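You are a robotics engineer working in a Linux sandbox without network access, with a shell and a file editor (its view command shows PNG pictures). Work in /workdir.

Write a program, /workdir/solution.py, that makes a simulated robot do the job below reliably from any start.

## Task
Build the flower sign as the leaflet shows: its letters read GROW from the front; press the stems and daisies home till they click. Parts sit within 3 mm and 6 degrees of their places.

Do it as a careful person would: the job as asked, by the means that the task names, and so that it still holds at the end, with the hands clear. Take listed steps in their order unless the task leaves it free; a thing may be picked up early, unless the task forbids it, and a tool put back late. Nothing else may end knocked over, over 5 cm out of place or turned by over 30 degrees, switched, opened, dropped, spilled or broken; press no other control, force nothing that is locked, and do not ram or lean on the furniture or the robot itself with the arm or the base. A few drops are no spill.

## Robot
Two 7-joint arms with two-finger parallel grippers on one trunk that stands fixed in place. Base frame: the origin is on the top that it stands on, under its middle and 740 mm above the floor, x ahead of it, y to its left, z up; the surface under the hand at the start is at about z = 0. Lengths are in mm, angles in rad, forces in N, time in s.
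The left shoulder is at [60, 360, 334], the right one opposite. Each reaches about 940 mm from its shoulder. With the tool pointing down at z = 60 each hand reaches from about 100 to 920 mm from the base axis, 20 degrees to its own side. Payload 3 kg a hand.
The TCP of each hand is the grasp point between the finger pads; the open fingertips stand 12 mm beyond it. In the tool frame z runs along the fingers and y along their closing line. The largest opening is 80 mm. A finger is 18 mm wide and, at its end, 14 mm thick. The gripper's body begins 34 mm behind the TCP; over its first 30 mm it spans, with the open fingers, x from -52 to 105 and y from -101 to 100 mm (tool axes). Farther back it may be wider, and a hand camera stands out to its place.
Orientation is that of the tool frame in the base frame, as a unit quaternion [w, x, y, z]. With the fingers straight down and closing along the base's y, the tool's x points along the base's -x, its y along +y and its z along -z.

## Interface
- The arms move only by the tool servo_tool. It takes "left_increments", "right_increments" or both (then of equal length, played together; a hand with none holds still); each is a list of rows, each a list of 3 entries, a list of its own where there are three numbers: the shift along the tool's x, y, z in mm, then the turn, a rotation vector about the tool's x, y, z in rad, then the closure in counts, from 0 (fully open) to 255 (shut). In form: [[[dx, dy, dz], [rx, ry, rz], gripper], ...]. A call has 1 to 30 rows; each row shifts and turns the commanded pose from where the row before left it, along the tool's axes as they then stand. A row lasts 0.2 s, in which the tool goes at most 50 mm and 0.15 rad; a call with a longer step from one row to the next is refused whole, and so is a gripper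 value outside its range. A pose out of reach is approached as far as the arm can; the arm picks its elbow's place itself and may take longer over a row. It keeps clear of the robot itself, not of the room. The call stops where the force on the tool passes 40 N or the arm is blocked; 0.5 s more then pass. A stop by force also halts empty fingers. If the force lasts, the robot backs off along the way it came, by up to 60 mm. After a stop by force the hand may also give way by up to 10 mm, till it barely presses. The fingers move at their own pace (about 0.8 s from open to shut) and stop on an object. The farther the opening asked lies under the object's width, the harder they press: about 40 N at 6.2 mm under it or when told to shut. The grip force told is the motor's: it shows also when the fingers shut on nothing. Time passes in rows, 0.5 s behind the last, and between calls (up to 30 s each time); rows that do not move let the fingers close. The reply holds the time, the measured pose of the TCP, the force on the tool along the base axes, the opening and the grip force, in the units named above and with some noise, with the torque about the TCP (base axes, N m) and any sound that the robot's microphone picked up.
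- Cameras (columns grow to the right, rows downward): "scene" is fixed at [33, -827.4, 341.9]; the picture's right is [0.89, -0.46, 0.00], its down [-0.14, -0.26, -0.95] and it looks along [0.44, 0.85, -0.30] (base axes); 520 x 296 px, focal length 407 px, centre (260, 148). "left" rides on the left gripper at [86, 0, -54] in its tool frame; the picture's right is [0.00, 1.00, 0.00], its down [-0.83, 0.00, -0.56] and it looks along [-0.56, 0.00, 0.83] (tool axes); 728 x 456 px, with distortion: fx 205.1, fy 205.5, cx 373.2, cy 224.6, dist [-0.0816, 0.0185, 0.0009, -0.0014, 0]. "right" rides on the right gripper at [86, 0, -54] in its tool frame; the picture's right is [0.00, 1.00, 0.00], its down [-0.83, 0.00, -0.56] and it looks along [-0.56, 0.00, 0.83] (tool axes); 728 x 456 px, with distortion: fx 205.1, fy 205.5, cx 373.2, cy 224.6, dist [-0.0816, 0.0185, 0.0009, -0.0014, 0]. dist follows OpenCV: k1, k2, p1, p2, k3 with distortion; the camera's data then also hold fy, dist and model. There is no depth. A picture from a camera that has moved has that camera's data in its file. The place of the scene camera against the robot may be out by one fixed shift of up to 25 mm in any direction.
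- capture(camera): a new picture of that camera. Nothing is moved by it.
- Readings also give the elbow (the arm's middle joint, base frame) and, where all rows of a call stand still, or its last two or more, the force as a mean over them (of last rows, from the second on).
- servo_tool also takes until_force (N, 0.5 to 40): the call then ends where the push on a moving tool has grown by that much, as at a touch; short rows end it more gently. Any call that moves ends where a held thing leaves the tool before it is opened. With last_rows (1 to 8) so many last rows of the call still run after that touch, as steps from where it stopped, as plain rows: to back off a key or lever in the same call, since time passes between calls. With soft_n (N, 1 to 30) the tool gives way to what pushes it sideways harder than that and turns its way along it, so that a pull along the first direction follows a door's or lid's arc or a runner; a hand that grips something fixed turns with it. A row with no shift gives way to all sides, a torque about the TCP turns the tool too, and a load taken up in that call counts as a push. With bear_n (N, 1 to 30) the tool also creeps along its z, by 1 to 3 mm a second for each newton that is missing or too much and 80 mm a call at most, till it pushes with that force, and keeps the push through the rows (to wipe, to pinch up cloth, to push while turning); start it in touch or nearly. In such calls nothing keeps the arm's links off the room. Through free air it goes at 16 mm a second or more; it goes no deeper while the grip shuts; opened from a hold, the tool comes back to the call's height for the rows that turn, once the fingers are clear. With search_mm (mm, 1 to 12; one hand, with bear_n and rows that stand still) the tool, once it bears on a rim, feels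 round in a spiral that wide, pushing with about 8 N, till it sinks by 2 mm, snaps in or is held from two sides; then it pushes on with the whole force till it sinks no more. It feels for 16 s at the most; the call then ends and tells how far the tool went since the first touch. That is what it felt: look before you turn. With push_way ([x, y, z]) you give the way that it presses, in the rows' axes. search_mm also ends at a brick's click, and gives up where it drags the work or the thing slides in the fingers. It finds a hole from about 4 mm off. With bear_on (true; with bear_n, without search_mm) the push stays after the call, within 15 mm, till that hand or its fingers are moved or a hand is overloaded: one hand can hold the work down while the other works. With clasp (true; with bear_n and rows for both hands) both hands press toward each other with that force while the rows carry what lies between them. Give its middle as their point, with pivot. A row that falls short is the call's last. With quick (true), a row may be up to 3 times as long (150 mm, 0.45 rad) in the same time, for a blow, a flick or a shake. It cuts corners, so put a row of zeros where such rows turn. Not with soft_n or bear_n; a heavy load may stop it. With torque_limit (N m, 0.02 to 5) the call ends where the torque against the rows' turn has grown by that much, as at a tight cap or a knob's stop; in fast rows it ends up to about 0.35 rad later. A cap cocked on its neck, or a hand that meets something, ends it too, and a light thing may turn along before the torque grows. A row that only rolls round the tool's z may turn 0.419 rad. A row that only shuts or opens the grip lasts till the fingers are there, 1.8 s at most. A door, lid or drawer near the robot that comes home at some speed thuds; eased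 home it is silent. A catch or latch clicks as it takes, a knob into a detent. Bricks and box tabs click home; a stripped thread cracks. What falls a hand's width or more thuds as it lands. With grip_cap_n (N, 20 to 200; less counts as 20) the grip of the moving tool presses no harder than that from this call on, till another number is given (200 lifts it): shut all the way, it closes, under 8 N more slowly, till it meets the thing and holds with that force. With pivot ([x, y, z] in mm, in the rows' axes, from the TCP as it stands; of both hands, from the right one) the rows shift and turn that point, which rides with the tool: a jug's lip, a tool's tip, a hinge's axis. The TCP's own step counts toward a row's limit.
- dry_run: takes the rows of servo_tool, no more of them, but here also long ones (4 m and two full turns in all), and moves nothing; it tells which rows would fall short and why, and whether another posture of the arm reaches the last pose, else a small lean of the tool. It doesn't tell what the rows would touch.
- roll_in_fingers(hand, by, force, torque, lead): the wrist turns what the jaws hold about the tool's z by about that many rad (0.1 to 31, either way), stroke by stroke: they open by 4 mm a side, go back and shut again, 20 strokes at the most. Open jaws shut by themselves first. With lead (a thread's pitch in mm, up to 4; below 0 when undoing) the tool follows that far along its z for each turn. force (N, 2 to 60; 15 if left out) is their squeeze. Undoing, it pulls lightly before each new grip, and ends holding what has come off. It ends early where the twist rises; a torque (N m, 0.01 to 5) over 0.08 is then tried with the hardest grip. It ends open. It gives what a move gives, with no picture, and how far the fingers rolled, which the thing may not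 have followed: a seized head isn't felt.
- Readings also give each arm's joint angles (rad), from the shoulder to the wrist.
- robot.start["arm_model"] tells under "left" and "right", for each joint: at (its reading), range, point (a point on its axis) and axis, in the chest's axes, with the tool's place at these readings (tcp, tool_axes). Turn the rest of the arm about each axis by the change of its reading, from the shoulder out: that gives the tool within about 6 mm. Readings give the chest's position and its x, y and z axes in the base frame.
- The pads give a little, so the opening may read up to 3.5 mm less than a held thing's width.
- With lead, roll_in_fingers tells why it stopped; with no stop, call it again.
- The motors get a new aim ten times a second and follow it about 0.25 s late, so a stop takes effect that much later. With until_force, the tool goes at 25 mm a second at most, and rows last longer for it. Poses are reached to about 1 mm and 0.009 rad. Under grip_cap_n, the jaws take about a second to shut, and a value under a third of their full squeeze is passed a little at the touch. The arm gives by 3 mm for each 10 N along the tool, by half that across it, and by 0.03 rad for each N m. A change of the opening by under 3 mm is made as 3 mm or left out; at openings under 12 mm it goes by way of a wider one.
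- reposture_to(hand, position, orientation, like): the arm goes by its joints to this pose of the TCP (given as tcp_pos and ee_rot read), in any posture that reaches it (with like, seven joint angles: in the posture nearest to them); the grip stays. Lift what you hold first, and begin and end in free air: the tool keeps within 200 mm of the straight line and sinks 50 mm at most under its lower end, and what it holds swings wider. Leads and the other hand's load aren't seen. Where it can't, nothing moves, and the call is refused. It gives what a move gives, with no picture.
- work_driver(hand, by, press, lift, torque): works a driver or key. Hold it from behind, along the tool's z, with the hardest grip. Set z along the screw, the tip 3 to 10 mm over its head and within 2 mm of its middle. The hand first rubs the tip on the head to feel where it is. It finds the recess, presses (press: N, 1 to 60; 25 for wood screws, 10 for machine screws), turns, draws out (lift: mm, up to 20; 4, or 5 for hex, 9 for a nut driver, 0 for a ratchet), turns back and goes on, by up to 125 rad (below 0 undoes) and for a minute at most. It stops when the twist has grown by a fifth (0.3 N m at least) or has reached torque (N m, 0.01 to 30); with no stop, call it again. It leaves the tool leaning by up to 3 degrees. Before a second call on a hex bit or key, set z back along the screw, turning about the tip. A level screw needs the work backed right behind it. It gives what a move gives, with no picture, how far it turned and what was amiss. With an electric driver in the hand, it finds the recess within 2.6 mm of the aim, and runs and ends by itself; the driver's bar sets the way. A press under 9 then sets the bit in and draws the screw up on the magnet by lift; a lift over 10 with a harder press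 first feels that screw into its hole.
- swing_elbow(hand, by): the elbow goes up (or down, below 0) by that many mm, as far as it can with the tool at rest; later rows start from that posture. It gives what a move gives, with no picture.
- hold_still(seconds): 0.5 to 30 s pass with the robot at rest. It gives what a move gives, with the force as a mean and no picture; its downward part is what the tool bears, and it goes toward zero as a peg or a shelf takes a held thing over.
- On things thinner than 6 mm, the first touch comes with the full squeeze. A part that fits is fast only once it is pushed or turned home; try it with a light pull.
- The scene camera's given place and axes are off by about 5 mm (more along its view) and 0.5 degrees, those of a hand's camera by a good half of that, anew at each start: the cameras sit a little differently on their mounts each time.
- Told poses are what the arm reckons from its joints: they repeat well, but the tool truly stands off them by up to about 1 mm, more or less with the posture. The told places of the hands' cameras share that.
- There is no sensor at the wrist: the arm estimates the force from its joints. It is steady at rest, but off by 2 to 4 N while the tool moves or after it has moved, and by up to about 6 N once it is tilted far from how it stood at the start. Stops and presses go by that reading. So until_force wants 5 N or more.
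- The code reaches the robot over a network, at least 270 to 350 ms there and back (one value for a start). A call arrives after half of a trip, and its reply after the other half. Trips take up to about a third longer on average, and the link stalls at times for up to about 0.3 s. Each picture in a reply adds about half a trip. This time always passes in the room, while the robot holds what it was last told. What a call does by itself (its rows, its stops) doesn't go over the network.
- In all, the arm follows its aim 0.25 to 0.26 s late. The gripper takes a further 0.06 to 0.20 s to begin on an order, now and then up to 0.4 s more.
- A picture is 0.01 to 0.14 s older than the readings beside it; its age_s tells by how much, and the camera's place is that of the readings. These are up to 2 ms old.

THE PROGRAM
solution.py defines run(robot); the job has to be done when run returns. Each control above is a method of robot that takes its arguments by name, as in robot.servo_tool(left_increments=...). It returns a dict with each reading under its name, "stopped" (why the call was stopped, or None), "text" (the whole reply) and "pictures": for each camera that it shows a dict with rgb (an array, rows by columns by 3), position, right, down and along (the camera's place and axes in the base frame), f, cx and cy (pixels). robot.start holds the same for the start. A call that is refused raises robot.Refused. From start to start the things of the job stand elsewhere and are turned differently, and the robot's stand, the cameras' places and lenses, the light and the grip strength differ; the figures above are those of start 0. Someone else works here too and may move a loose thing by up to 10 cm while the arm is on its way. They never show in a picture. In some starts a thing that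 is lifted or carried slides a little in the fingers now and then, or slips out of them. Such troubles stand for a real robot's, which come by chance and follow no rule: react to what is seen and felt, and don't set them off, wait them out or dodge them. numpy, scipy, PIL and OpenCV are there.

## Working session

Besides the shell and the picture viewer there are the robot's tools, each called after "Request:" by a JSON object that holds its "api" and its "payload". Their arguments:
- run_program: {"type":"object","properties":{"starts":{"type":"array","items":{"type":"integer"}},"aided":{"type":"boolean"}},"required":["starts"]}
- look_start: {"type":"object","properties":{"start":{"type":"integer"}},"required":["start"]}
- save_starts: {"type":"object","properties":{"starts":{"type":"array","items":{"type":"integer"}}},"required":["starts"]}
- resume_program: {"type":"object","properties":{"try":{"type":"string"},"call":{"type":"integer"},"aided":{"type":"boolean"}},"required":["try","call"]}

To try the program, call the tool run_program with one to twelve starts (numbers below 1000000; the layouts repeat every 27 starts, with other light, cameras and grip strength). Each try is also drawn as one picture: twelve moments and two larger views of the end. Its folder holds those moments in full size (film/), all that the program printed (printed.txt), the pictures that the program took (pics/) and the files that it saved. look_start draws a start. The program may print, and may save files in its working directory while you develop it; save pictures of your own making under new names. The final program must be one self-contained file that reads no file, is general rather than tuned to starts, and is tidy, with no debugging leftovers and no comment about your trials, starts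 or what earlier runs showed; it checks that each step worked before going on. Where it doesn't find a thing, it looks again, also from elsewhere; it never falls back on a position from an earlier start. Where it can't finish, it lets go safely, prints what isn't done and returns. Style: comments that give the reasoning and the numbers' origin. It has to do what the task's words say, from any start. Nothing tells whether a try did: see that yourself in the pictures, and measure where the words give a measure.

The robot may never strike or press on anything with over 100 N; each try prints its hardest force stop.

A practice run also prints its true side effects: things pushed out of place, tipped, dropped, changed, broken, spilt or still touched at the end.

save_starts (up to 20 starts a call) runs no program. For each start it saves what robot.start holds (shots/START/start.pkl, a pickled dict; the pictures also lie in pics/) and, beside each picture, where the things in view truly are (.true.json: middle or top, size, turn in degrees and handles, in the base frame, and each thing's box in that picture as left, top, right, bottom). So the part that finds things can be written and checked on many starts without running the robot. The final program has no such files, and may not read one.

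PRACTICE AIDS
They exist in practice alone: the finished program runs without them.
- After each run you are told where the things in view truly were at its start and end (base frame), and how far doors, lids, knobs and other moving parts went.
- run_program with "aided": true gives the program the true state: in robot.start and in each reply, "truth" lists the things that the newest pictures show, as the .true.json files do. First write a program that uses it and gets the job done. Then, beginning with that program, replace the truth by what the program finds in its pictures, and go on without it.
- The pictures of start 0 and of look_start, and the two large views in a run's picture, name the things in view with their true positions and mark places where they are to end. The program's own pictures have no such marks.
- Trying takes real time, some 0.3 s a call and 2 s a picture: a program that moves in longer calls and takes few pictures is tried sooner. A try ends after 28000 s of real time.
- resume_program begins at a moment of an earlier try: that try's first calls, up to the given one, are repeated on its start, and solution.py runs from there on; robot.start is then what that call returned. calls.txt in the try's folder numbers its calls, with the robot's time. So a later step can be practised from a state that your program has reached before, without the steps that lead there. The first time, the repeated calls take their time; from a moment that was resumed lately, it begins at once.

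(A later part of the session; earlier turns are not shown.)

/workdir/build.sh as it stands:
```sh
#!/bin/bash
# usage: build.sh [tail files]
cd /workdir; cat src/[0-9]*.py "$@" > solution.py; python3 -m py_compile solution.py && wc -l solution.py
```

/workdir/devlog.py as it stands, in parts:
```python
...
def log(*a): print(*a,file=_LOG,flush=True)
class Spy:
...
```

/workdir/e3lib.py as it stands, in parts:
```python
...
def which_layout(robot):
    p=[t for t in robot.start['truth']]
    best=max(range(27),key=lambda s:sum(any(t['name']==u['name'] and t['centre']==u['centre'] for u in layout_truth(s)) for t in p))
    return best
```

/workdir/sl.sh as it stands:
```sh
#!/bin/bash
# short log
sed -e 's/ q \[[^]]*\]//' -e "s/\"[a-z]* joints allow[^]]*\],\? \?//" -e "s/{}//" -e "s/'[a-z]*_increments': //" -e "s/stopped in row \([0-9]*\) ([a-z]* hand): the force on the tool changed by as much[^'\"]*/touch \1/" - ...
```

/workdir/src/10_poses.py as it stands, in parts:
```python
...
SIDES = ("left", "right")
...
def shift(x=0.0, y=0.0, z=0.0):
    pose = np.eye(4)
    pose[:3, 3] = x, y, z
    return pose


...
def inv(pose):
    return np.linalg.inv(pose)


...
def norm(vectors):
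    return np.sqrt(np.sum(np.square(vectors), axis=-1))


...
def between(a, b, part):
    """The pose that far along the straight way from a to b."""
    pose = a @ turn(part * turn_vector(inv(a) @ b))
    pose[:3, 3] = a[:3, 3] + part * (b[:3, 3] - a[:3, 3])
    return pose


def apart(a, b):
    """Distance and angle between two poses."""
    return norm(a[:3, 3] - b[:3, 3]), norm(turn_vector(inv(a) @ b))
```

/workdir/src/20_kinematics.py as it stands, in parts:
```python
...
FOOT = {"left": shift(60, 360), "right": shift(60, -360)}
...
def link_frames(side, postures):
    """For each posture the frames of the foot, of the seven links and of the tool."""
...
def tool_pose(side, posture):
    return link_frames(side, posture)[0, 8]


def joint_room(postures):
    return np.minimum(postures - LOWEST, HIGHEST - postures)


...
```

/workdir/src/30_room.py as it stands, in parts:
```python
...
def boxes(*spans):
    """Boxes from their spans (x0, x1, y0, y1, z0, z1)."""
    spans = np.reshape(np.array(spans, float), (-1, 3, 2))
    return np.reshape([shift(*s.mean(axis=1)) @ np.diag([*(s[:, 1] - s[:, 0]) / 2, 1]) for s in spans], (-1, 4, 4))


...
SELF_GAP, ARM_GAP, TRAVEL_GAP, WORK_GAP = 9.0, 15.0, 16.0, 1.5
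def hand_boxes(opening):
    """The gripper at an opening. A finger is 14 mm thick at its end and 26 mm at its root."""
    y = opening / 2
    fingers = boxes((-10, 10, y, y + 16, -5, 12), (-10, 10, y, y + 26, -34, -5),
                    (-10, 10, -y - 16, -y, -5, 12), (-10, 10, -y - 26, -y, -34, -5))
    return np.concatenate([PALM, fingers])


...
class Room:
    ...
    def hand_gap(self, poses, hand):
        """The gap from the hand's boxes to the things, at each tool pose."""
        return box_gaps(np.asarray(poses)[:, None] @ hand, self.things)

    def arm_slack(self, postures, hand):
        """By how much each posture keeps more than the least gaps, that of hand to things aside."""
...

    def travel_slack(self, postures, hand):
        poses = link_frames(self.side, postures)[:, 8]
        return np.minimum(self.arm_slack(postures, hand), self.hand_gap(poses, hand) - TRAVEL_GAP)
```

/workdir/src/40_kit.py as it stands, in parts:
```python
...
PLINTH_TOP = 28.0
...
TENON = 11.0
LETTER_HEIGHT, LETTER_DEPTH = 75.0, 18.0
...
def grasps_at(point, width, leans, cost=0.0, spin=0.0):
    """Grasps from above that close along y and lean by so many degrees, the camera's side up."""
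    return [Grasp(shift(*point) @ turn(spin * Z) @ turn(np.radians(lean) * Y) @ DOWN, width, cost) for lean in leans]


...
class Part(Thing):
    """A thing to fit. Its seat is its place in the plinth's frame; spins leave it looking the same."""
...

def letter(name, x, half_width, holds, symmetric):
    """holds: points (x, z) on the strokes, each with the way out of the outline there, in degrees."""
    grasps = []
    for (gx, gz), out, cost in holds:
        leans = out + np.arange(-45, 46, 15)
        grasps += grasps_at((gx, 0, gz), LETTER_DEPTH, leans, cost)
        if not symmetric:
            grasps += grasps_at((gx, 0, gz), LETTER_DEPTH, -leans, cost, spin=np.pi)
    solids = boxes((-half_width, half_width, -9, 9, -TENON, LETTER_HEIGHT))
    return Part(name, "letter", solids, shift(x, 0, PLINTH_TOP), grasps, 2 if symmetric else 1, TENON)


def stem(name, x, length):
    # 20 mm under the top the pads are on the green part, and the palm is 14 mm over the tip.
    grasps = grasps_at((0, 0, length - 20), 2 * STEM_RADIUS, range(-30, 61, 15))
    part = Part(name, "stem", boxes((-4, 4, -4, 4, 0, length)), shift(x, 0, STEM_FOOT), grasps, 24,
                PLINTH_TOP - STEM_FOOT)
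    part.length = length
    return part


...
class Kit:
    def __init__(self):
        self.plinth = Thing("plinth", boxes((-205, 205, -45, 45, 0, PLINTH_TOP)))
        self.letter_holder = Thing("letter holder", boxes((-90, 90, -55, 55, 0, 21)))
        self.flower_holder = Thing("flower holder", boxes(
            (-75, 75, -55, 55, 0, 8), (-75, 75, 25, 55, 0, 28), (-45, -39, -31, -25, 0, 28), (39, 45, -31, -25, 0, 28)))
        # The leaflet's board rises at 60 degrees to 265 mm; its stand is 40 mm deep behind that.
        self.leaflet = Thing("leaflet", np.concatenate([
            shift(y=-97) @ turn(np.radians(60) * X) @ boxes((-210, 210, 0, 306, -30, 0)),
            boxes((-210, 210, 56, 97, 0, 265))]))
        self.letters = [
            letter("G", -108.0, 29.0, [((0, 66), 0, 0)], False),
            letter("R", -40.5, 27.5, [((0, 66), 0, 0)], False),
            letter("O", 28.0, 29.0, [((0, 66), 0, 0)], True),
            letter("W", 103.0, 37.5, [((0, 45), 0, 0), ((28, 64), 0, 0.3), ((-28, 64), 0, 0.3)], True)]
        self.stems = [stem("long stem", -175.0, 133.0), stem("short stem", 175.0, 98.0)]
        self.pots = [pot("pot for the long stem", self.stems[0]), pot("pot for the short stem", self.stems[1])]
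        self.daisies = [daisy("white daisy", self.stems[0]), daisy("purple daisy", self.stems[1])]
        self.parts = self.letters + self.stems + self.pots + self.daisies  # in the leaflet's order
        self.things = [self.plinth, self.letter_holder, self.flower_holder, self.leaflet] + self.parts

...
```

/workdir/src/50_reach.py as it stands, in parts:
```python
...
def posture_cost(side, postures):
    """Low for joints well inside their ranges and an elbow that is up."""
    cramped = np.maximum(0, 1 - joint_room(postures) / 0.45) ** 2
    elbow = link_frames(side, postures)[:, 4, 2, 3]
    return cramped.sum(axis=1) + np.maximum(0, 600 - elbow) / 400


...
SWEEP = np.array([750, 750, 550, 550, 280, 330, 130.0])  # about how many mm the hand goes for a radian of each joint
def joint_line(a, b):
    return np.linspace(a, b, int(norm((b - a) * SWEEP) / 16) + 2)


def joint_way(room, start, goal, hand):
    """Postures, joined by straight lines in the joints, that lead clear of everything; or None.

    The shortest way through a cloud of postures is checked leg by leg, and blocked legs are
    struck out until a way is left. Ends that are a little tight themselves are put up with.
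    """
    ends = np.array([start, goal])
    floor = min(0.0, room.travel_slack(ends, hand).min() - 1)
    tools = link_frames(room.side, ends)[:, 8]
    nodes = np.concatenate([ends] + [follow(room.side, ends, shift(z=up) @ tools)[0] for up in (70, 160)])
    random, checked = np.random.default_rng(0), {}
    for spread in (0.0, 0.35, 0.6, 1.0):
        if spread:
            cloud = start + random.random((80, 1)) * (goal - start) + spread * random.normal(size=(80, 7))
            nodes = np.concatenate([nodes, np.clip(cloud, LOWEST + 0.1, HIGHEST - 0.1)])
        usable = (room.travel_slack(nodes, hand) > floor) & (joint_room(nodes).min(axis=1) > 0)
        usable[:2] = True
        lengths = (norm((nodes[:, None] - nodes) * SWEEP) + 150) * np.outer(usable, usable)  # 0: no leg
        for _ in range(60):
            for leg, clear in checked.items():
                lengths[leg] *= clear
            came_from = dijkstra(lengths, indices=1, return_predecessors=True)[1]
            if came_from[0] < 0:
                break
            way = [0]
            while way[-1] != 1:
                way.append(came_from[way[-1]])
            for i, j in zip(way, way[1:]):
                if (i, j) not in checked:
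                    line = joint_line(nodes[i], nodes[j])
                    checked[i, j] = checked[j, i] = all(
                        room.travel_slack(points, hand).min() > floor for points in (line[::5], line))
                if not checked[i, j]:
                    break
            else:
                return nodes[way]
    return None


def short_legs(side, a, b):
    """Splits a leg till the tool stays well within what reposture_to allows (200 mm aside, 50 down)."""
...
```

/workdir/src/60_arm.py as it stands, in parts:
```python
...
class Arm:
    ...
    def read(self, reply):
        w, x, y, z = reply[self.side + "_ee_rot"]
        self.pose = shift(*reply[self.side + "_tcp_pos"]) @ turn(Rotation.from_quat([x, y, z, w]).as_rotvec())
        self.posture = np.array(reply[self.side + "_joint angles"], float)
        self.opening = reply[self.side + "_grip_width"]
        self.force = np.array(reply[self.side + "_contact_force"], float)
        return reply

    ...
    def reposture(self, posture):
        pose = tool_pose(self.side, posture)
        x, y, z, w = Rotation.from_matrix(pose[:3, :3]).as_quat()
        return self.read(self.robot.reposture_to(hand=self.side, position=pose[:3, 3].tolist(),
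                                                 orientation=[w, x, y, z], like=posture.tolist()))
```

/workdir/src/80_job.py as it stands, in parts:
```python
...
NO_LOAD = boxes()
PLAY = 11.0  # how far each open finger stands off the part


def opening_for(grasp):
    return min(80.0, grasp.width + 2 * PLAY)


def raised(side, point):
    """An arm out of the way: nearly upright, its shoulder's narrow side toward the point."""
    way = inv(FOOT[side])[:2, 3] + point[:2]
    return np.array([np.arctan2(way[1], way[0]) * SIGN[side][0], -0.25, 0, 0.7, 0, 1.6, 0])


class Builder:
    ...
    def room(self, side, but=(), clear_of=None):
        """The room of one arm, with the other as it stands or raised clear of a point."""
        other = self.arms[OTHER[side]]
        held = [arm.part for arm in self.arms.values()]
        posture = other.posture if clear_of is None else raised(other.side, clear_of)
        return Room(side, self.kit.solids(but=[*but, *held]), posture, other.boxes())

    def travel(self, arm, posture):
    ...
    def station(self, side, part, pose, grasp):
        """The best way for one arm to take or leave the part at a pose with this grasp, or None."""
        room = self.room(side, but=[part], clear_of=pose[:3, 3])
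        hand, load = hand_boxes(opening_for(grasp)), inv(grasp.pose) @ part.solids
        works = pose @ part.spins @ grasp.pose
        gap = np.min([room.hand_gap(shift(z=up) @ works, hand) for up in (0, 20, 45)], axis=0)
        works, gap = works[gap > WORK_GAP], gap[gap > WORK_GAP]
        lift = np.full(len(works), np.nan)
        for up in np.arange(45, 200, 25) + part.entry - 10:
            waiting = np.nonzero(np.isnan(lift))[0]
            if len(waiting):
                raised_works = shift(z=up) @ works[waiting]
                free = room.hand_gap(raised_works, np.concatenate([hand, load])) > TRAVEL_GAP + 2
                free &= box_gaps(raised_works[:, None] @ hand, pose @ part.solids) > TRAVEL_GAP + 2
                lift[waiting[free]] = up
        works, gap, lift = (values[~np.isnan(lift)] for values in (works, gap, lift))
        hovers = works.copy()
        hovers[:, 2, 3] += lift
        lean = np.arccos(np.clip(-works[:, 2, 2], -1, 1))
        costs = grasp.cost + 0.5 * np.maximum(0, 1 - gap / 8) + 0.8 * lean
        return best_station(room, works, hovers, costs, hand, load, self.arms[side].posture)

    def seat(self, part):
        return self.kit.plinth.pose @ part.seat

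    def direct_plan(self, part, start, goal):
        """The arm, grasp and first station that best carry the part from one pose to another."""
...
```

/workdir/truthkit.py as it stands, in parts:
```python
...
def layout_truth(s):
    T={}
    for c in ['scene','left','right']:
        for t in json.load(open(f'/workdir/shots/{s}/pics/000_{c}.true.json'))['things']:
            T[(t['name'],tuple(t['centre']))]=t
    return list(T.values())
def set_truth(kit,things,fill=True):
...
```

```bash
cd /workdir; ./sl.sh $(ls -d runs/* | tail -1)/log.txt | grep -v 'pic0\|dry . {.every'
```

```text
[[ 0.39 0.32 -0.71 2.68 -2.38 -0.3 0.21]
 [ 1.2 0.17 0.16 2.22 -0.58 0.05 -0.06]
 [ 1.08 0.34 0.25 1.99 -0.11 0.82 0.21]]
[[ 0.79 0.24 -0.28 2.45 -1.48 -0.13 0.08]
 [ 1.2 0.17 0.16 2.22 -0.58 0.05 -0.06]
 [ 1.08 0.34 0.25 1.99 -0.11 0.82 0.21]]
[[ 317.33 342.12 364.82 385.13 402.79 417.55 429.2 437.55 442.48 443.87 441.65 435.81]
 [-391.99 -367.36 -340.23 -310.81 -279.33 -246.08 -211.33 -175.4 -138.63 -101.34 -63.9 -26.63]
 [ 58.3 59.45 61.9 65.65 70.66 76.9 84.32 92.86 102.46 113.02 124.48 136.74]] [31. 31. 31. 31. 31. 31. 31. 31. 31. 31. 31. 31.]
 #1 reposture_to {'hand': 'right'} REFUSED it found no way there; nothing moved
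 #2 321.9 repos {'hand': 'right'} [ 424.2 -228.7 79.8] F [ 0.3 -0.8 -0.2] w 44.5 40.0 dq 0.02 
 #3 323.5 repos {'hand': 'right'} [435.4 -26.5 136.8] F [-2. -2.6 0.6] w 44.5 40.5 dq 0.05 
 #4 reposture_to {'hand': 'right'} REFUSED it found no way there; nothing moved
 #5 325.4 repos {'hand': 'right'} [341.2 159.3 214.3] F [-0.1 -0.9 1.4] w 44.5 39.7 dq 0.03 
 #6 327.2 repos {'hand': 'right'} [155. 281.6 298.7] F [ 0.9 0.2 -0.7] w 44.5 40.3 dq 0.04 
 #7 329.2 repos {'hand': 'right'} [211.7 226.4 195.9] F [ 0.1 -0.2 -1. ] w 44.5 39.8 dq 0.03 
 #8 330.3 repos {'hand': 'right'} [211.7 226.6 196.2] F [ 0.2 0.2 -0.9] w 44.5 40.1 dq 0.03 
HELD white daisy [0.3 0.4 0.3] 122.0 0 believed yaw 68.1
 #11 332.3 servo {2} [212.2 226.5 164.5] F [1.2 2. 0.1] w 44.5 39.5 
 #12 333.4 servo {1} [212.2 226.4 165.7] F [1.3 2.2 0.4] w 44.5 40.8 
over err [ 0.16 -0.06 -0.7 ] work z 153.0
 #13 335.1 servo {5, 'until_force': 8} [212.6 226.7 159.6] F [-0.1 0.7 3. ] w 44.5 39.3 {'stopped': "touch 5's line, as far along as t", }
LEFT white daisy 6.599999999999994 of 8.0
 #14 338.9 servo {2, 'bear_n': 12, 'search_mm': 5, 'push_way': [-1.0148055604363717e-16, -6.855140094624465e-17, 1.0]} [212.9 226.8 152.1] F [ 0.3 -1.2 3.1] w 44.5 40.0 {'stopped': 'stopped in row 2 (
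LEFT after search -0.9000000000000057
 #15 340.7 servo {5, 'bear_n': 25, 'push_way': [-1.0148055604363717e-16, -6.855140094624465e-17, 1.0]} [213.2 229.2 151.9] F [-0.8 -6.9 25.1] w 44.5 40.3 
LEFT after press -1.0999999999999943
 #16 343.4 servo {1} [213.1 227.3 152.4] F [1.2 0. 1.1] w 67.5 0.0 
 #17 344.6 servo {2} [213. 226.8 184.1] F [ 2.1 -0.2 0.6] w 67.5 0.0 
TRUE white daisy [ 0.79 -0.57 -0.5 ] 122.0 1 believed yaw -94.0
 #19 347.2 servo {1} [ 299.9 149.7 1024.8] F [-2.1 0.6 0.1] w 67.8 0.1 
 #20 350.0 repos {'hand': 'right'} [485.1 129. 657.7] F [0.4 1.7 1.1] w 67.5 0.0 dq 0.03 
 #21 352.1 repos {'hand': 'right'} [ 350.4 -231.4 1024.7] F [ 0.7 -0.6 0.2] w 67.5 0.0 dq 0.01 
 #22 354.2 repos {'hand': 'left'} [ 439.4 -241.5 613.8] F [-1.3 0.1 -1.5] w 67.8 0.2 dq 0.02 
 #23 356.3 repos {'hand': 'left'} [ 237. -281.9 58. ] F [0.8 0. 1.2] w 67.8 0.0 dq 0.02 
TRUE purple daisy [0. 0. 0.5] -95.0 0 believed yaw -95.0
 #26 358.1 servo {1} [ 237.5 -282.6 40.5] F [-0.8 0.2 0.5] w 67.8 0.0 
 #27 359.9 servo {3, 'until_force': 10} [ 236.6 -281.4 14.2] F [-0.1 -0.4 2.5] w 67.8 0.2 
 #28 361.9 servo {1} [ 236.6 -281.4 14.2] F [-0.1 -0.4 2.6] w 43.8 39.8 
 #29 363.5 servo {4} [ 236.2 -281.2 58. ] F [-0.9 -0.6 3.2] w 43.8 39.8 
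HELD purple daisy [ 0.56 -0.92 0.7 ] -95.0 0 believed yaw -167.0
 #31 366.1 repos {'hand': 'left'} [ 188.1 -123.1 160.3] F [-1.5 -0.2 0.7] w 43.8 40.0 dq 0.01 
HELD purple daisy [-0.19 -0.15 -0.6 ] -58.0 1 believed yaw -129.9
 #34 368.1 servo {2} [ 186.7 -122.8 128.6] F [-1.9 0.3 1.5] w 43.8 40.2 
 #35 369.1 servo {1} [ 188.3 -122.7 129.9] F [-0.5 -0.4 0.9] w 43.8 39.9 
over err [ 0.49 0.4 -0.71] work z 117.1967472350118
 #36 371.0 servo {5, 'until_force': 8} [ 187.8 -123.3 123.9] F [-1. -0.2 1.9] w 43.8 40.0 {'stopped': "touch 5's line, as far along as th", }
LEFT purple daisy 6.703252764988207 of 8.0
 #37 374.7 servo {2, 'bear_n': 12, 'search_mm': 5, 'push_way': [0.004740389600770025, 0.008810158206499849, 0.9999499536570864]} [ 187.7 -123.5 116.8] F [-1.8 -0.7 2.4] w 43.8 40.1 {'stopped': 'stoppe
LEFT after search -0.39674723501180154
 #38 376.5 servo {5, 'bear_n': 25, 'push_way': [0.004740389600770025, 0.008810158206499849, 0.9999499536570864]} [ 188.1 -126.1 116. ] F [-2. 1.2 25.7] w 43.8 39.6 
LEFT after press -1.1967472350117987
 #39 379.2 servo {1} [ 188.4 -124.7 116.7] F [-0.7 -0.4 1.2] w 66.8 0.1 
 #40 380.5 servo {2} [ 187.5 -123.4 148.5] F [ 0. -1.4 0.3] w 66.8 0.0 
TRUE purple daisy [ 0.21 -0.43 -0.5 ] -57.0 1 believed yaw -94.0
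 #42 reposture_to {'hand': 'left'} REFUSED it found no way there; nothing moved
```

```bash
cd /workdir; grep '#14\|#37\|#15 ' runs/016_start0/log.txt | cut -c200-900; python3 - <<'EOF'
import pickle,cv2,numpy as np,glob
fs=['runs/015_start0/pic%03d.pkl'%i for i in (2,10,18,26,27,30,31)]+['runs/016_start0/pic%03d.pkl'%i for i in (0,1,2,4,5)]
ims=[cv2.resize(pickle.load(open(f,'rb'))[1]['rgb'][::-1,::-1,::-1][70:350,233:473],None,fx=1.4,fy=1.4,interpolation=cv2.INTER_CUBIC) for f in fs]
cv2.imwrite('/workdir/v/a.png',np.vstack([np.hstack(ims[i:i+4]) for i in range(0,len(ims),4)]))
EOF
```

```text
  0.42  0.21  2.01 -0.13  0.73  0.21]  {'stopped': 'stopped in row 2 (right hand): it sank and bears again, or is held from two sides; the commanded pose is now the measured one', "right joints allow a turn about the tool's z of": [2.443, -4.363], 'the right tool went since the first touch': [0.1, -0.1, -6.8], 'heard': 'snap'}
   -0.13  0.72  0.22]  {"right joints allow a turn about the tool's z of": [2.443, -4.363]}
0.1 q [ 1.12  0.25  0.18  2.4  -0.07  0.5  -0.91]  {'stopped': 'stopped in row 2 (left hand): it sank and bears again, or is held from two sides; the commanded pose is now the measured one', "left joints allow a turn about the tool's z of": [3.316, -3.142], 'the left tool went since the first touch': [-0.6, -0.5, -6.8], 'heard': 'snap'}
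```

View /workdir/v/a.png

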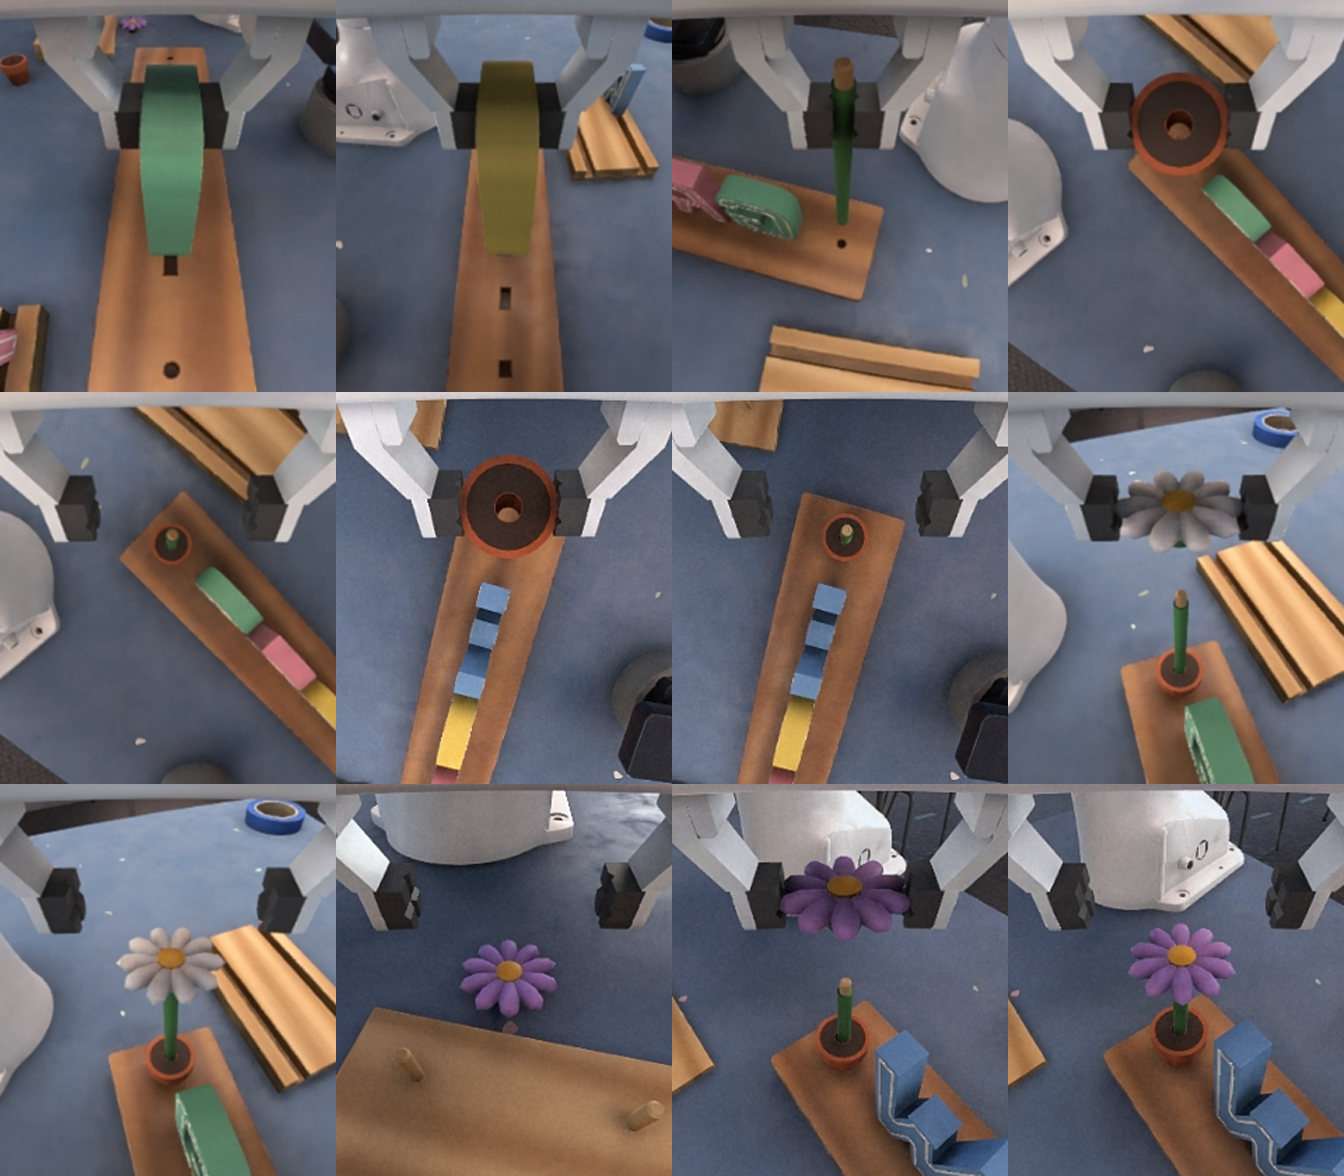

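```bash
cd /workdir; cat > e5.py <<'EOF'
def run(robot):
    robot=Spy(robot); b=Builder(robot); R=b.arms['right']; R.closure=255
    a=np.array([0.39,0.32,-0.71,2.675,-2.38,-0.305,0.21]); c=np.array([0.795,0.245,-0.275,2.45,-1.48,-0.13,0.075]); d=np.array([1.2,0.17,0.16,2.22,-0.58,0.05,-0.06])
    def t(q,tag):
        line=np.linspace(R.posture,q,9); T=link_frames('right',line)[:,8]
        log(tag,'tilt',np.degrees(np.arccos(-T[:,2,2])).round(),'off',np.array([np.degrees(apart(T[i],between(T[0],T[-1],i/8))[1]) for i in range(9)]).round())
        try: R.reposture(q); return True
        except robot.Refused: return False
    for f in (1,0.9,0.8,0.7,0.6):
        if t(a+f*(c-a),f): break
    t(c,'c'); t(c,'c again'); t(a,'back')
    t((a+c)/2,'half'); t(c,'c')
    for f in (1,0.9,0.8,0.7,0.6):
        if t(c+f*(d-c),f): break
EOF
./build.sh devlog.py e3lib.py e5.py
```

```text
777 solution.py
```

Request:
{"api": "resume_program", "payload": {"try": "runs/015_start0", "call": 188, "aided": true}}

```text
start 0: the program ran to its end; ended at 331 s after 10 calls; force stops 0; side effects: fs daisy0 is still touched; picture: runs/017_start0/film.png
truly, at the start (base frame, mm): sign plinth middle [200.0, 52.0, 14.0], turned -94.0 degrees; gee letter middle [383.0, 225.0, 53.0], turned 92.0 degrees; ar letter middle [313.0, 224.0, 53.0], turned -88.0 degrees; oh letter middle [310.0, 319.0, 53.0], turned -88.0 degrees; double-u letter middle [380.0, 318.0, 53.0], turned -88.0 degrees; little pot middle [517.0, -256.0, 14.0], turned 56.0 degrees; little pot middle [390.0, -140.0, 14.0], turned -157.0 degrees; long stem middle [360.0, -305.0, 75.0], turned -90.0 degrees; daisy head middle [317.0, -392.0, 9.0], turned 162.0 degrees; short stem middle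 [360.0, -225.0, 57.0], turned -90.0 degrees; daisy head middle [237.0, -282.0, 9.0], turned -95.0 degrees; leaflet middle [557.0, 9.0, 133.0], turned -91.0 degrees; flower holder middle [320.0, -265.0, 14.0], turned -90.0 degrees; letter holder middle [347.0, 273.0, 11.0], turned -88.0 degrees; pencil middle [600.0, -500.0, 4.0], turned -50.0 degrees
truly, at the end (base frame, mm): sign plinth middle [200.0, 52.0, 14.0], turned -94.0 degrees; oh letter middle [198.0, 25.0, 60.0], turned -95.0 degrees; double-u letter middle [192.0, -51.0, 60.0], turned -95.0 degrees; little pot middle [213.0, 227.0, 42.0], turned -139.0 degrees; little pot middle [188.0, -123.0, 42.0], turned -79.0 degrees; long stem middle [213.0, 226.0, 80.0], turned 71.0 degrees; daisy head middle [199.0, 270.0, 278.0], turned 166.0 degrees; short stem middle [187.0, -123.0, 62.0], turned -88.0 degrees; daisy head middle [237.0, -282.0, 9.0], turned -95.0 degrees; letter holder middle [347.0, 273.0, 11.0], turned -88.0 degrees
```

```bash
cd /workdir; cat $(ls -d runs/* | tail -1)/log.txt | cut -c1-220
```

```text
1 tilt [ 0.  4.  8. 11. 15. 18. 21. 24. 27.] off [0. 2. 3. 4. 4. 4. 3. 2. 0.]
  #1 reposture_to {'hand': 'right'} REFUSED it found no way there; nothing moved
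0.9 tilt [ 0.  3.  7. 10. 13. 16. 19. 22. 25.] off [0. 1. 2. 3. 3. 3. 2. 1. 0.]
  #2 reposture_to {'hand': 'right'} REFUSED it found no way there; nothing moved
0.8 tilt [ 0.  3.  6.  9. 12. 15. 17. 20. 22.] off [0. 1. 2. 2. 3. 2. 2. 1. 0.]
  #3 322.5 repos {'hand': 'right'} [ 442.2 -106.   110.7] F [ 2.2  0.4 -1.5] w 44.5 40.0 q [ 0.67  0.26 -0.31  2.5  -1.65 -0.15  0.09] dq 0.05 
c tilt [22. 23. 24. 24. 25. 25. 26. 26. 27.] off [0. 0. 0. 0. 0. 0. 0. 0. 0.]
  #4 323.7 repos {'hand': 'right'} [433.5 -24.6 136.9] F [ 1.2 -0.7  1.3] w 44.5 40.5 q [ 0.78  0.24 -0.26  2.46 -1.45 -0.13  0.04] dq 0.03 
c again tilt [27. 27. 27. 27. 27. 27. 27. 27. 27.] off [0. 0. 0. 0. 0. 0. 0. 0. 0.]
  #5 324.7 repos {'hand': 'right'} [433.9 -24.9 136.9] F [ 1.4 -0.6  1.5] w 44.5 40.1 q [ 0.78  0.24 -0.25  2.46 -1.45 -0.13  0.04] dq 0.03 
back tilt [27. 24. 21. 18. 15. 11.  8.  4.  0.] off [0. 2. 3. 4. 4. 4. 3. 2. 0.]
  #6 reposture_to {'hand': 'right'} REFUSED it found no way there; nothing moved
half tilt [27. 26. 24. 23. 21. 20. 18. 16. 15.] off [0. 0. 1. 1. 1. 1. 1. 0. 0.]
  #7 326.6 repos {'hand': 'right'} [ 422.9 -227.    81. ] F [ 0.2  3.  -1.1] w 44.5 39.9 q [ 0.61  0.28 -0.52  2.58 -1.86 -0.23  0.06] dq 0.08 
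c tilt [15. 16. 18. 20. 21. 23. 24. 26. 27.] off [0. 0. 1. 1. 1. 1. 1. 0. 0.]
  #8 328.2 repos {'hand': 'right'} [434.5 -24.7 137.8] F [1.1 0.7 1.9] w 44.5 39.8 q [ 0.75  0.24 -0.23  2.45 -1.47 -0.12  0.06] dq 0.05 
1 tilt [27. 29. 32. 34. 35. 37. 38. 40. 41.] off [0. 2. 4. 4. 5. 4. 4. 2. 0.]
  #9 reposture_to {'hand': 'right'} REFUSED it found no way there; nothing moved
0.9 tilt [27. 29. 31. 33. 35. 36. 38. 39. 40.] off [0. 2. 3. 4. 4. 4. 3. 2. 0.]
  #10 331.3 repos {'hand': 'right'} [197.5 266.4 282.9] F [ 0.8 -1.1  0.9] w 44.5 40.3 q [ 1.14  0.18  0.13  2.24 -0.67  0.04 -0.04] dq 0.02 
```

```bash
cd /workdir; cat > e6.py <<'EOF'
def run(robot):
    robot=Spy(robot); b=Builder(robot); lay=which_layout(robot); set_truth(b.kit,layout_truth(lay)); R=b.arms['right']
    b.travel(b.arms['left'],raised('left',np.array([400,0,0.]))); rng=np.random.default_rng(lay); room=b.room('right'); data=[]
    while len(data)<70:
        q=R.posture+rng.normal(size=7)*rng.uniform(0.25,0.8)*np.array([1,.6,1,.6,1.3,1,1.3])
        if joint_room(q).min()<0.1: continue
        T=tool_pose('right',q)
        if T[0,3]<100 or T[2,3]<200 or T[2,3]>700 or T[2,2]>-0.3: continue
        line=joint_line(R.posture,q)
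        if room.travel_slack(line,R.boxes()).min()<10 or len(short_legs('right',R.posture,q))>1: continue
        a=R.posture.copy(); t=robot.clock
        try: R.reposture(q); ok=True
        except robot.Refused: ok=False
        data.append((a,q,R.posture.copy(),ok,robot.clock-t)); pickle.dump(data,open('legs.pkl','wb'))
EOF
./build.sh devlog.py e3lib.py e6.py
```

```text
777 solution.py
```

Request:
{"api": "run_program", "payload": {"starts": [2,5], "aided": true}}

```text
start 2: the simulator could not run this start; take another

start 5: the program ran to its end; ended at 166 s after 72 calls; force stops 0; side effects: none; picture: runs/018_start5/film.png
truly, at the start (base frame, mm): sign plinth middle [240.0, -30.0, 14.0], turned -90.0 degrees; gee letter middle [325.0, 269.0, 53.0], turned 61.0 degrees; ar letter middle [265.0, 305.0, 53.0], turned -119.0 degrees; oh letter middle [312.0, 387.0, 53.0], turned -119.0 degrees; double-u letter middle [371.0, 350.0, 53.0], turned -119.0 degrees; little pot middle [215.0, -376.0, 14.0], turned 133.0 degrees; little pot middle [342.0, -256.0, 14.0], turned 16.0 degrees; long stem middle [368.0, -442.0, 75.0], turned -89.0 degrees; daisy head middle [157.0, -233.0, 9.0], turned -173.0 degrees; short stem middle [367.0, -362.0, 57.0], turned -89.0 degrees; daisy head middle [341.0, -83.0, 9.0], turned 35.0 degrees; leaflet middle [548.0, -158.0, 133.0], turned -94.0 degrees; letter holder middle [319.0, 329.0, 11.0], turned -119.0 degrees; masking tape middle [600.0, 540.0, 13.0], turned -90.0 degrees; flower holder middle [327.0, -402.0, 14.0], turned -89.0 degrees
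truly, at the end (base frame, mm): sign plinth middle [240.0, -30.0, 14.0], turned -90.0 degrees; gee letter middle [325.0, 269.0, 53.0], turned 61.0 degrees; ar letter middle [265.0, 305.0, 53.0], turned -119.0 degrees; oh letter middle [312.0, 387.0, 53.0], turned -119.0 degrees; double-u letter middle [371.0, 350.0, 53.0], turned -119.0 degrees; little pot middle [215.0, -376.0, 14.0], turned 133.0 degrees; little pot middle [342.0, -256.0, 14.0], turned 16.0 degrees; long stem middle [368.0, -442.0, 75.0], turned -89.0 degrees; daisy head middle [157.0, -233.0, 9.0], turned -173.0 degrees; short stem middle [367.0, -362.0, 57.0], turned -89.0 degrees; daisy head middle [341.0, -83.0, 9.0], turned 35.0 degrees
```

```bash
cd /workdir; cat > t_legs.py <<'EOF'
import glob,pickle
exec(''.join(open(f).read() for f in sorted(glob.glob('src/[1-5]0*.py'))))
np.set_printoptions(precision=2,suppress=True,linewidth=200)
D=[d for f in sorted(glob.glob('runs/018*/legs.pkl')) for d in pickle.load(open(f,'rb'))]
print(len(D),sum(d[3] for d in D))
rows=[]
for a,q,e,ok,t in D:
    T=link_frames('right',np.linspace(a,q,15))[:,8]; tr=T[:,:3,3]
    aside=norm(tr-np.linspace(tr[0],tr[-1],15)).max()
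    rows.append((ok,t,np.abs(q-a).max(),norm(q-a),norm(tr[-1]-tr[0]),aside,apart(T[0],T[-1])[1],np.abs(e-q).max() if ok else 0))
rows=np.array(rows)
print(rows[rows[:,0]==0]); ok=rows[rows[:,0]==1]; print(ok[np.argsort(ok[:,2])][::4]); print(np.sort(ok[:,7])[-8:])
for a,q,e,k,t in D:
    if not k: print(a,q)
EOF
python3 t_legs.py
```

```text
70 70
[]
[[  1.     1.3    0.16   0.26  85.5    2.3    0.34   0.  ]
 [  1.     1.5    0.26   0.42 185.66  10.71   0.4    0.07]
 [  1.     1.5    0.41   0.56 107.55   2.47   0.44   0.02]
 [  1.     1.8    0.43   0.56 166.07   8.     0.44   0.04]
 [  1.     2.5    0.46   0.78 221.59  11.18   0.33   0.  ]
 [  1.     1.8    0.54   1.03 161.59   6.18   0.91   0.03]
 [  1.     2.8    0.58   0.84 504.28  65.88   0.97   0.01]
 [  1.     2.1    0.62   0.91 142.03  15.49   0.44   0.03]
 [  1.     2.2    0.67   0.82 292.94  26.4    0.9    0.02]
 [  1.     2.8    0.71   0.96 335.87  32.71   0.93   0.12]
 [  1.     2.4    0.79   1.1  482.82  75.67   1.65   0.02]
 [  1.     3.2    0.83   1.06 774.37 112.27   1.08   0.01]
 [  1.     2.5    0.86   1.33 414.22  63.13   1.94   0.02]
 [  1.     2.6    0.88   1.04 358.54  29.52   0.76   0.06]
 [  1.     2.2    0.92   0.96  67.81   1.23   0.93   0.12]
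 [  1.     3.3    1.     1.29 481.98  78.62   1.42   0.11]
 [  1.     3.3    1.19   1.54 267.86  40.02   1.12   0.02]
 [  1.     2.8    1.34   1.63 245.91  24.1    1.76   0.08]]
[0.12 0.12 0.13 0.13 0.14 0.16 0.18 0.23]
```

```bash
cd /workdir; python3 - <<'EOF'
s=open('src/30_room.py').read()
s=s.replace('''    def travel_slack(self, postures, hand):
        poses = link_frames(self.side, postures)[:, 8]
        return np.minimum(self.arm_slack(postures, hand), self.hand_gap(poses, hand) - TRAVEL_GAP)
''','''    def travel_slack(self, postures, hand, extra=0.0):
        poses = link_frames(self.side, postures)[:, 8]
        return np.minimum(self.arm_slack(postures, hand), self.hand_gap(poses, hand) - TRAVEL_GAP - extra)
''')
open('src/30_room.py','w').write(s)
s=open('src/50_reach.py').read()
s=s.replace('''    tools = link_frames(room.side, ends)[:, 8]
''','''
    def is_clear(postures):
        # Away from its ends the hand gives things a wider berth: they are known less well there.
        extra = np.minimum(0.15 * norm((postures[:, None] - ends) * SWEEP).min(axis=1), 20)
        return room.travel_slack(postures, hand, extra) > floor

    tools = link_frames(room.side, ends)[:, 8]
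''')
s=s.replace("usable = (room.travel_slack(nodes, hand) > floor) &","usable = is_clear(nodes) &")
s=s.replace('''all(
                        room.travel_slack(points, hand).min() > floor for points in (line[::5], line))''','''is_clear(line[::5]).all() and is_clear(line).all()''')
s=s.replace('''    return cramped.sum(axis=1) + np.maximum(0, 600 - elbow) / 400
''','''    # With the wrist bent past straight the joints run fast, and getting there takes long.
    bent_back = np.clip((0.25 - postures[:, 5]) / 0.25, 0, 1)
    return cramped.sum(axis=1) + np.maximum(0, 600 - elbow) / 400 + 0.4 * bent_back
''')
open('src/50_reach.py','w').write(s)
s=open('src/40_kit.py').read()
a=s.index("def letter("); b=s.index("def stem(")
s=s[:a]+'''def letter(name, x, half_width, holds, symmetric):
    """holds: points (x, z) on the upper strokes where the pads can lie on both faces."""
    grasps = []
    for spin in [0] if symmetric else [0, np.pi]:
        for gx, gz, cost in holds:
            grasps += grasps_at((gx, 0, gz), LETTER_DEPTH, (0, 12, -12, 24, -24, 35, -35, 45, 55), cost, spin)
        if half_width < 30:  # by its upright sides, which lets the hand lean the other way
            grasps += grasps_at((0, 0, 50), 2 * half_width, (0, 15, -15, 30, -30, 45), 0.8, spin + np.pi / 2)
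    solids = boxes((-half_width, half_width, -9, 9, -TENON, LETTER_HEIGHT))
    return Part(name, "letter", solids, shift(x, 0, PLINTH_TOP), grasps, 2 if symmetric else 1, TENON)


'''+s[b:]
s=s.replace("[((0, 66), 0, 0)]","[(0, 66, 0)]").replace("[((0, 45), 0, 0), ((28, 64), 0, 0.3), ((-28, 64), 0, 0.3)]","[(0, 46, 0), (28, 64, 0.5), (-28, 64, 0.5)]")
open('src/40_kit.py','w').write(s)
s=open('src/80_job.py').read()
s=s.replace('''        room = self.room(side, but=[part], clear_of=pose[:3, 3])
        hand, load = hand_boxes(opening_for(grasp)), inv(grasp.pose) @ part.solids
''','''        room = self.room(side, but=[part], clear_of=pose[:3, 3])
        hand, load = hand_boxes(opening_for(grasp)), inv(grasp.pose) @ part.solids
''')
s=s.replace("return min(80.0, grasp.width + 2 * PLAY)","return grasp.width + 2 * (11 if grasp.width < 40 else 6)").replace("PLAY = 11.0  # how far each open finger stands off the part\n","")
open('src/80_job.py','w').write(s)
EOF
cat > t_plan.py <<'EOF'
import time,glob,sys,pickle
exec(''.join(open(f).read() for f in sorted(glob.glob('src/[0-9]*.py')))+open('truthkit.py').read())
np.set_printoptions(precision=2,suppress=True,linewidth=200)
class Fake: pass
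def builder(s):
    r=Fake(); r.start=pickle.load(open(f'shots/{s}/start.pkl','rb')); b=Builder(r); set_truth(b.kit,layout_truth(s)); return b
if __name__=='__main__':
  for s in (map(int,sys.argv[1:]) if sys.argv[1:] else range(27)):
    b=builder(s); kit=b.kit; t0=time.time(); out=[]
    todo=sorted(kit.letters,key=lambda p:min(norm((b.seat(p)-FOOT[x])[:2,3]) for x in SIDES))
    for part in todo:
        plan=b.direct_plan(part,part.pose,b.seat(part))
        if plan:
            arm,g,st=plan; lv=b.station(arm.side,part,b.seat(part),g)
            out.append('%s %s%s%.0f %.1f+%.1f'%(part.name,arm.side[0],'w' if g.width>40 else '',np.degrees(np.arcsin(g.pose[2,0])),st.cost,lv.cost))
        else: out.append('**%s**'%part.name)
        part.pose=b.seat(part)
    print(s,' | '.join(out),'%.0fs'%(time.time()-t0),flush=True)
EOF
export OMP_NUM_THREADS=1; python3 t_plan.py
```

```text
0 G r0 0.3+0.2 | R r0 0.2+0.0 | W l0 0.8+0.1 | O r0 0.4+0.1 1s
1 W l24 1.2+1.2 | O l55 1.0+0.8 | R l0 1.6+0.4 | G l0 0.9+0.1 1s
2 G l24 0.4+0.9 | R r0 0.6+0.0 | O l0 0.5+0.2 | W l0 0.1+0.1 1s
3 G r-12 1.0+0.6 | R r-35 1.1+0.9 | O l35 0.9+0.6 | W l24 0.6+0.4 1s
4 W l55 1.5+1.8 | O l-35 0.6+1.3 | R l35 0.6+0.8 | G l0 0.5+0.8 1s
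5 W l0 0.9+0.1 | G r0 0.4+0.0 | O r0 0.6+0.3 | R r0 0.3+0.1 2s
6 W l0 0.2+1.9 | O l24 0.4+1.0 | R l24 0.4+0.6 | G l0 0.2+0.4 2s
7 W l35 1.2+1.4 | O l45 1.0+0.8 | R l12 2.0+0.5 | G l0 1.6+0.3 1s
8 R lw15 1.3+1.2 | O l12 0.7+0.2 | G l0 0.1+0.1 | W l0 0.4+0.1 1s
9 G r0 0.6+0.6 | R r0 0.4+0.3 | O r-12 0.9+0.3 | W l24 0.6+0.7 2s
10 G r-12 0.8+0.4 | R r0 0.6+0.0 | O l0 0.5+0.3 | W l0 0.2+0.1 1s
11 G r-12 0.8+0.4 | R r0 0.6+0.0 | O l0 1.5+0.3 | W l0 0.7+0.1 2s
12 G l0 0.9+1.7 | **R** | O l24 0.5+1.0 | W l-24 0.4+0.6 1s
13 G l0 0.1+0.5 | R l0 0.3+0.4 | O l0 0.5+0.2 | W l0 0.2+0.1 1s
14 W r0 1.1+0.6 | O r0 0.6+0.1 | R r0 0.3+0.1 | G r0 0.4+0.1 2s
15 G l0 0.5+1.7 | R l35 1.6+1.4 | O l24 0.5+1.1 | W l12 0.3+0.7 1s
16 G l12 0.4+0.8 | R r0 0.6+0.0 | W l0 0.5+0.1 | O l0 0.9+0.2 1s
17 W l0 1.8+0.1 | O r-12 1.1+0.4 | G r0 0.3+0.1 | R r0 0.2+0.1 2s
18 G l-12 0.6+2.0 | **R** | O l35 0.6+1.2 | W l24 0.4+0.8 2s
19 G r12 0.8+0.4 | R r-35 1.1+0.7 | O l12 0.5+0.4 | W l0 0.4+0.1 2s
20 **G** | R l55 2.0+1.6 | O l35 0.6+1.2 | W l24 0.4+0.8 2s
21 W r0 0.3+0.1 | G r0 0.5+0.1 | O r0 0.0+0.1 | R r0 0.1+0.1 2s
22 G l0 0.4+0.5 | R l-12 0.5+0.4 | O r24 0.5+0.9 | W r0 0.1+0.6 2s
23 G r0 0.3+0.1 | W l0 0.9+0.0 | R r0 0.3+0.1 | O r0 0.7+0.3 2s
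24 G r0 0.1+0.1 | W r0 0.3+0.1 | R r0 0.1+0.1 | O r0 0.0+0.0 1s
25 G l-12 0.5+2.4 | R l55 2.0+1.7 | O l35 0.6+1.3 | W l24 0.4+0.9 2s
26 G l0 0.1+1.7 | R l24 0.6+0.8 | O l12 0.5+0.5 | W l0 0.1+0.2 1s
```

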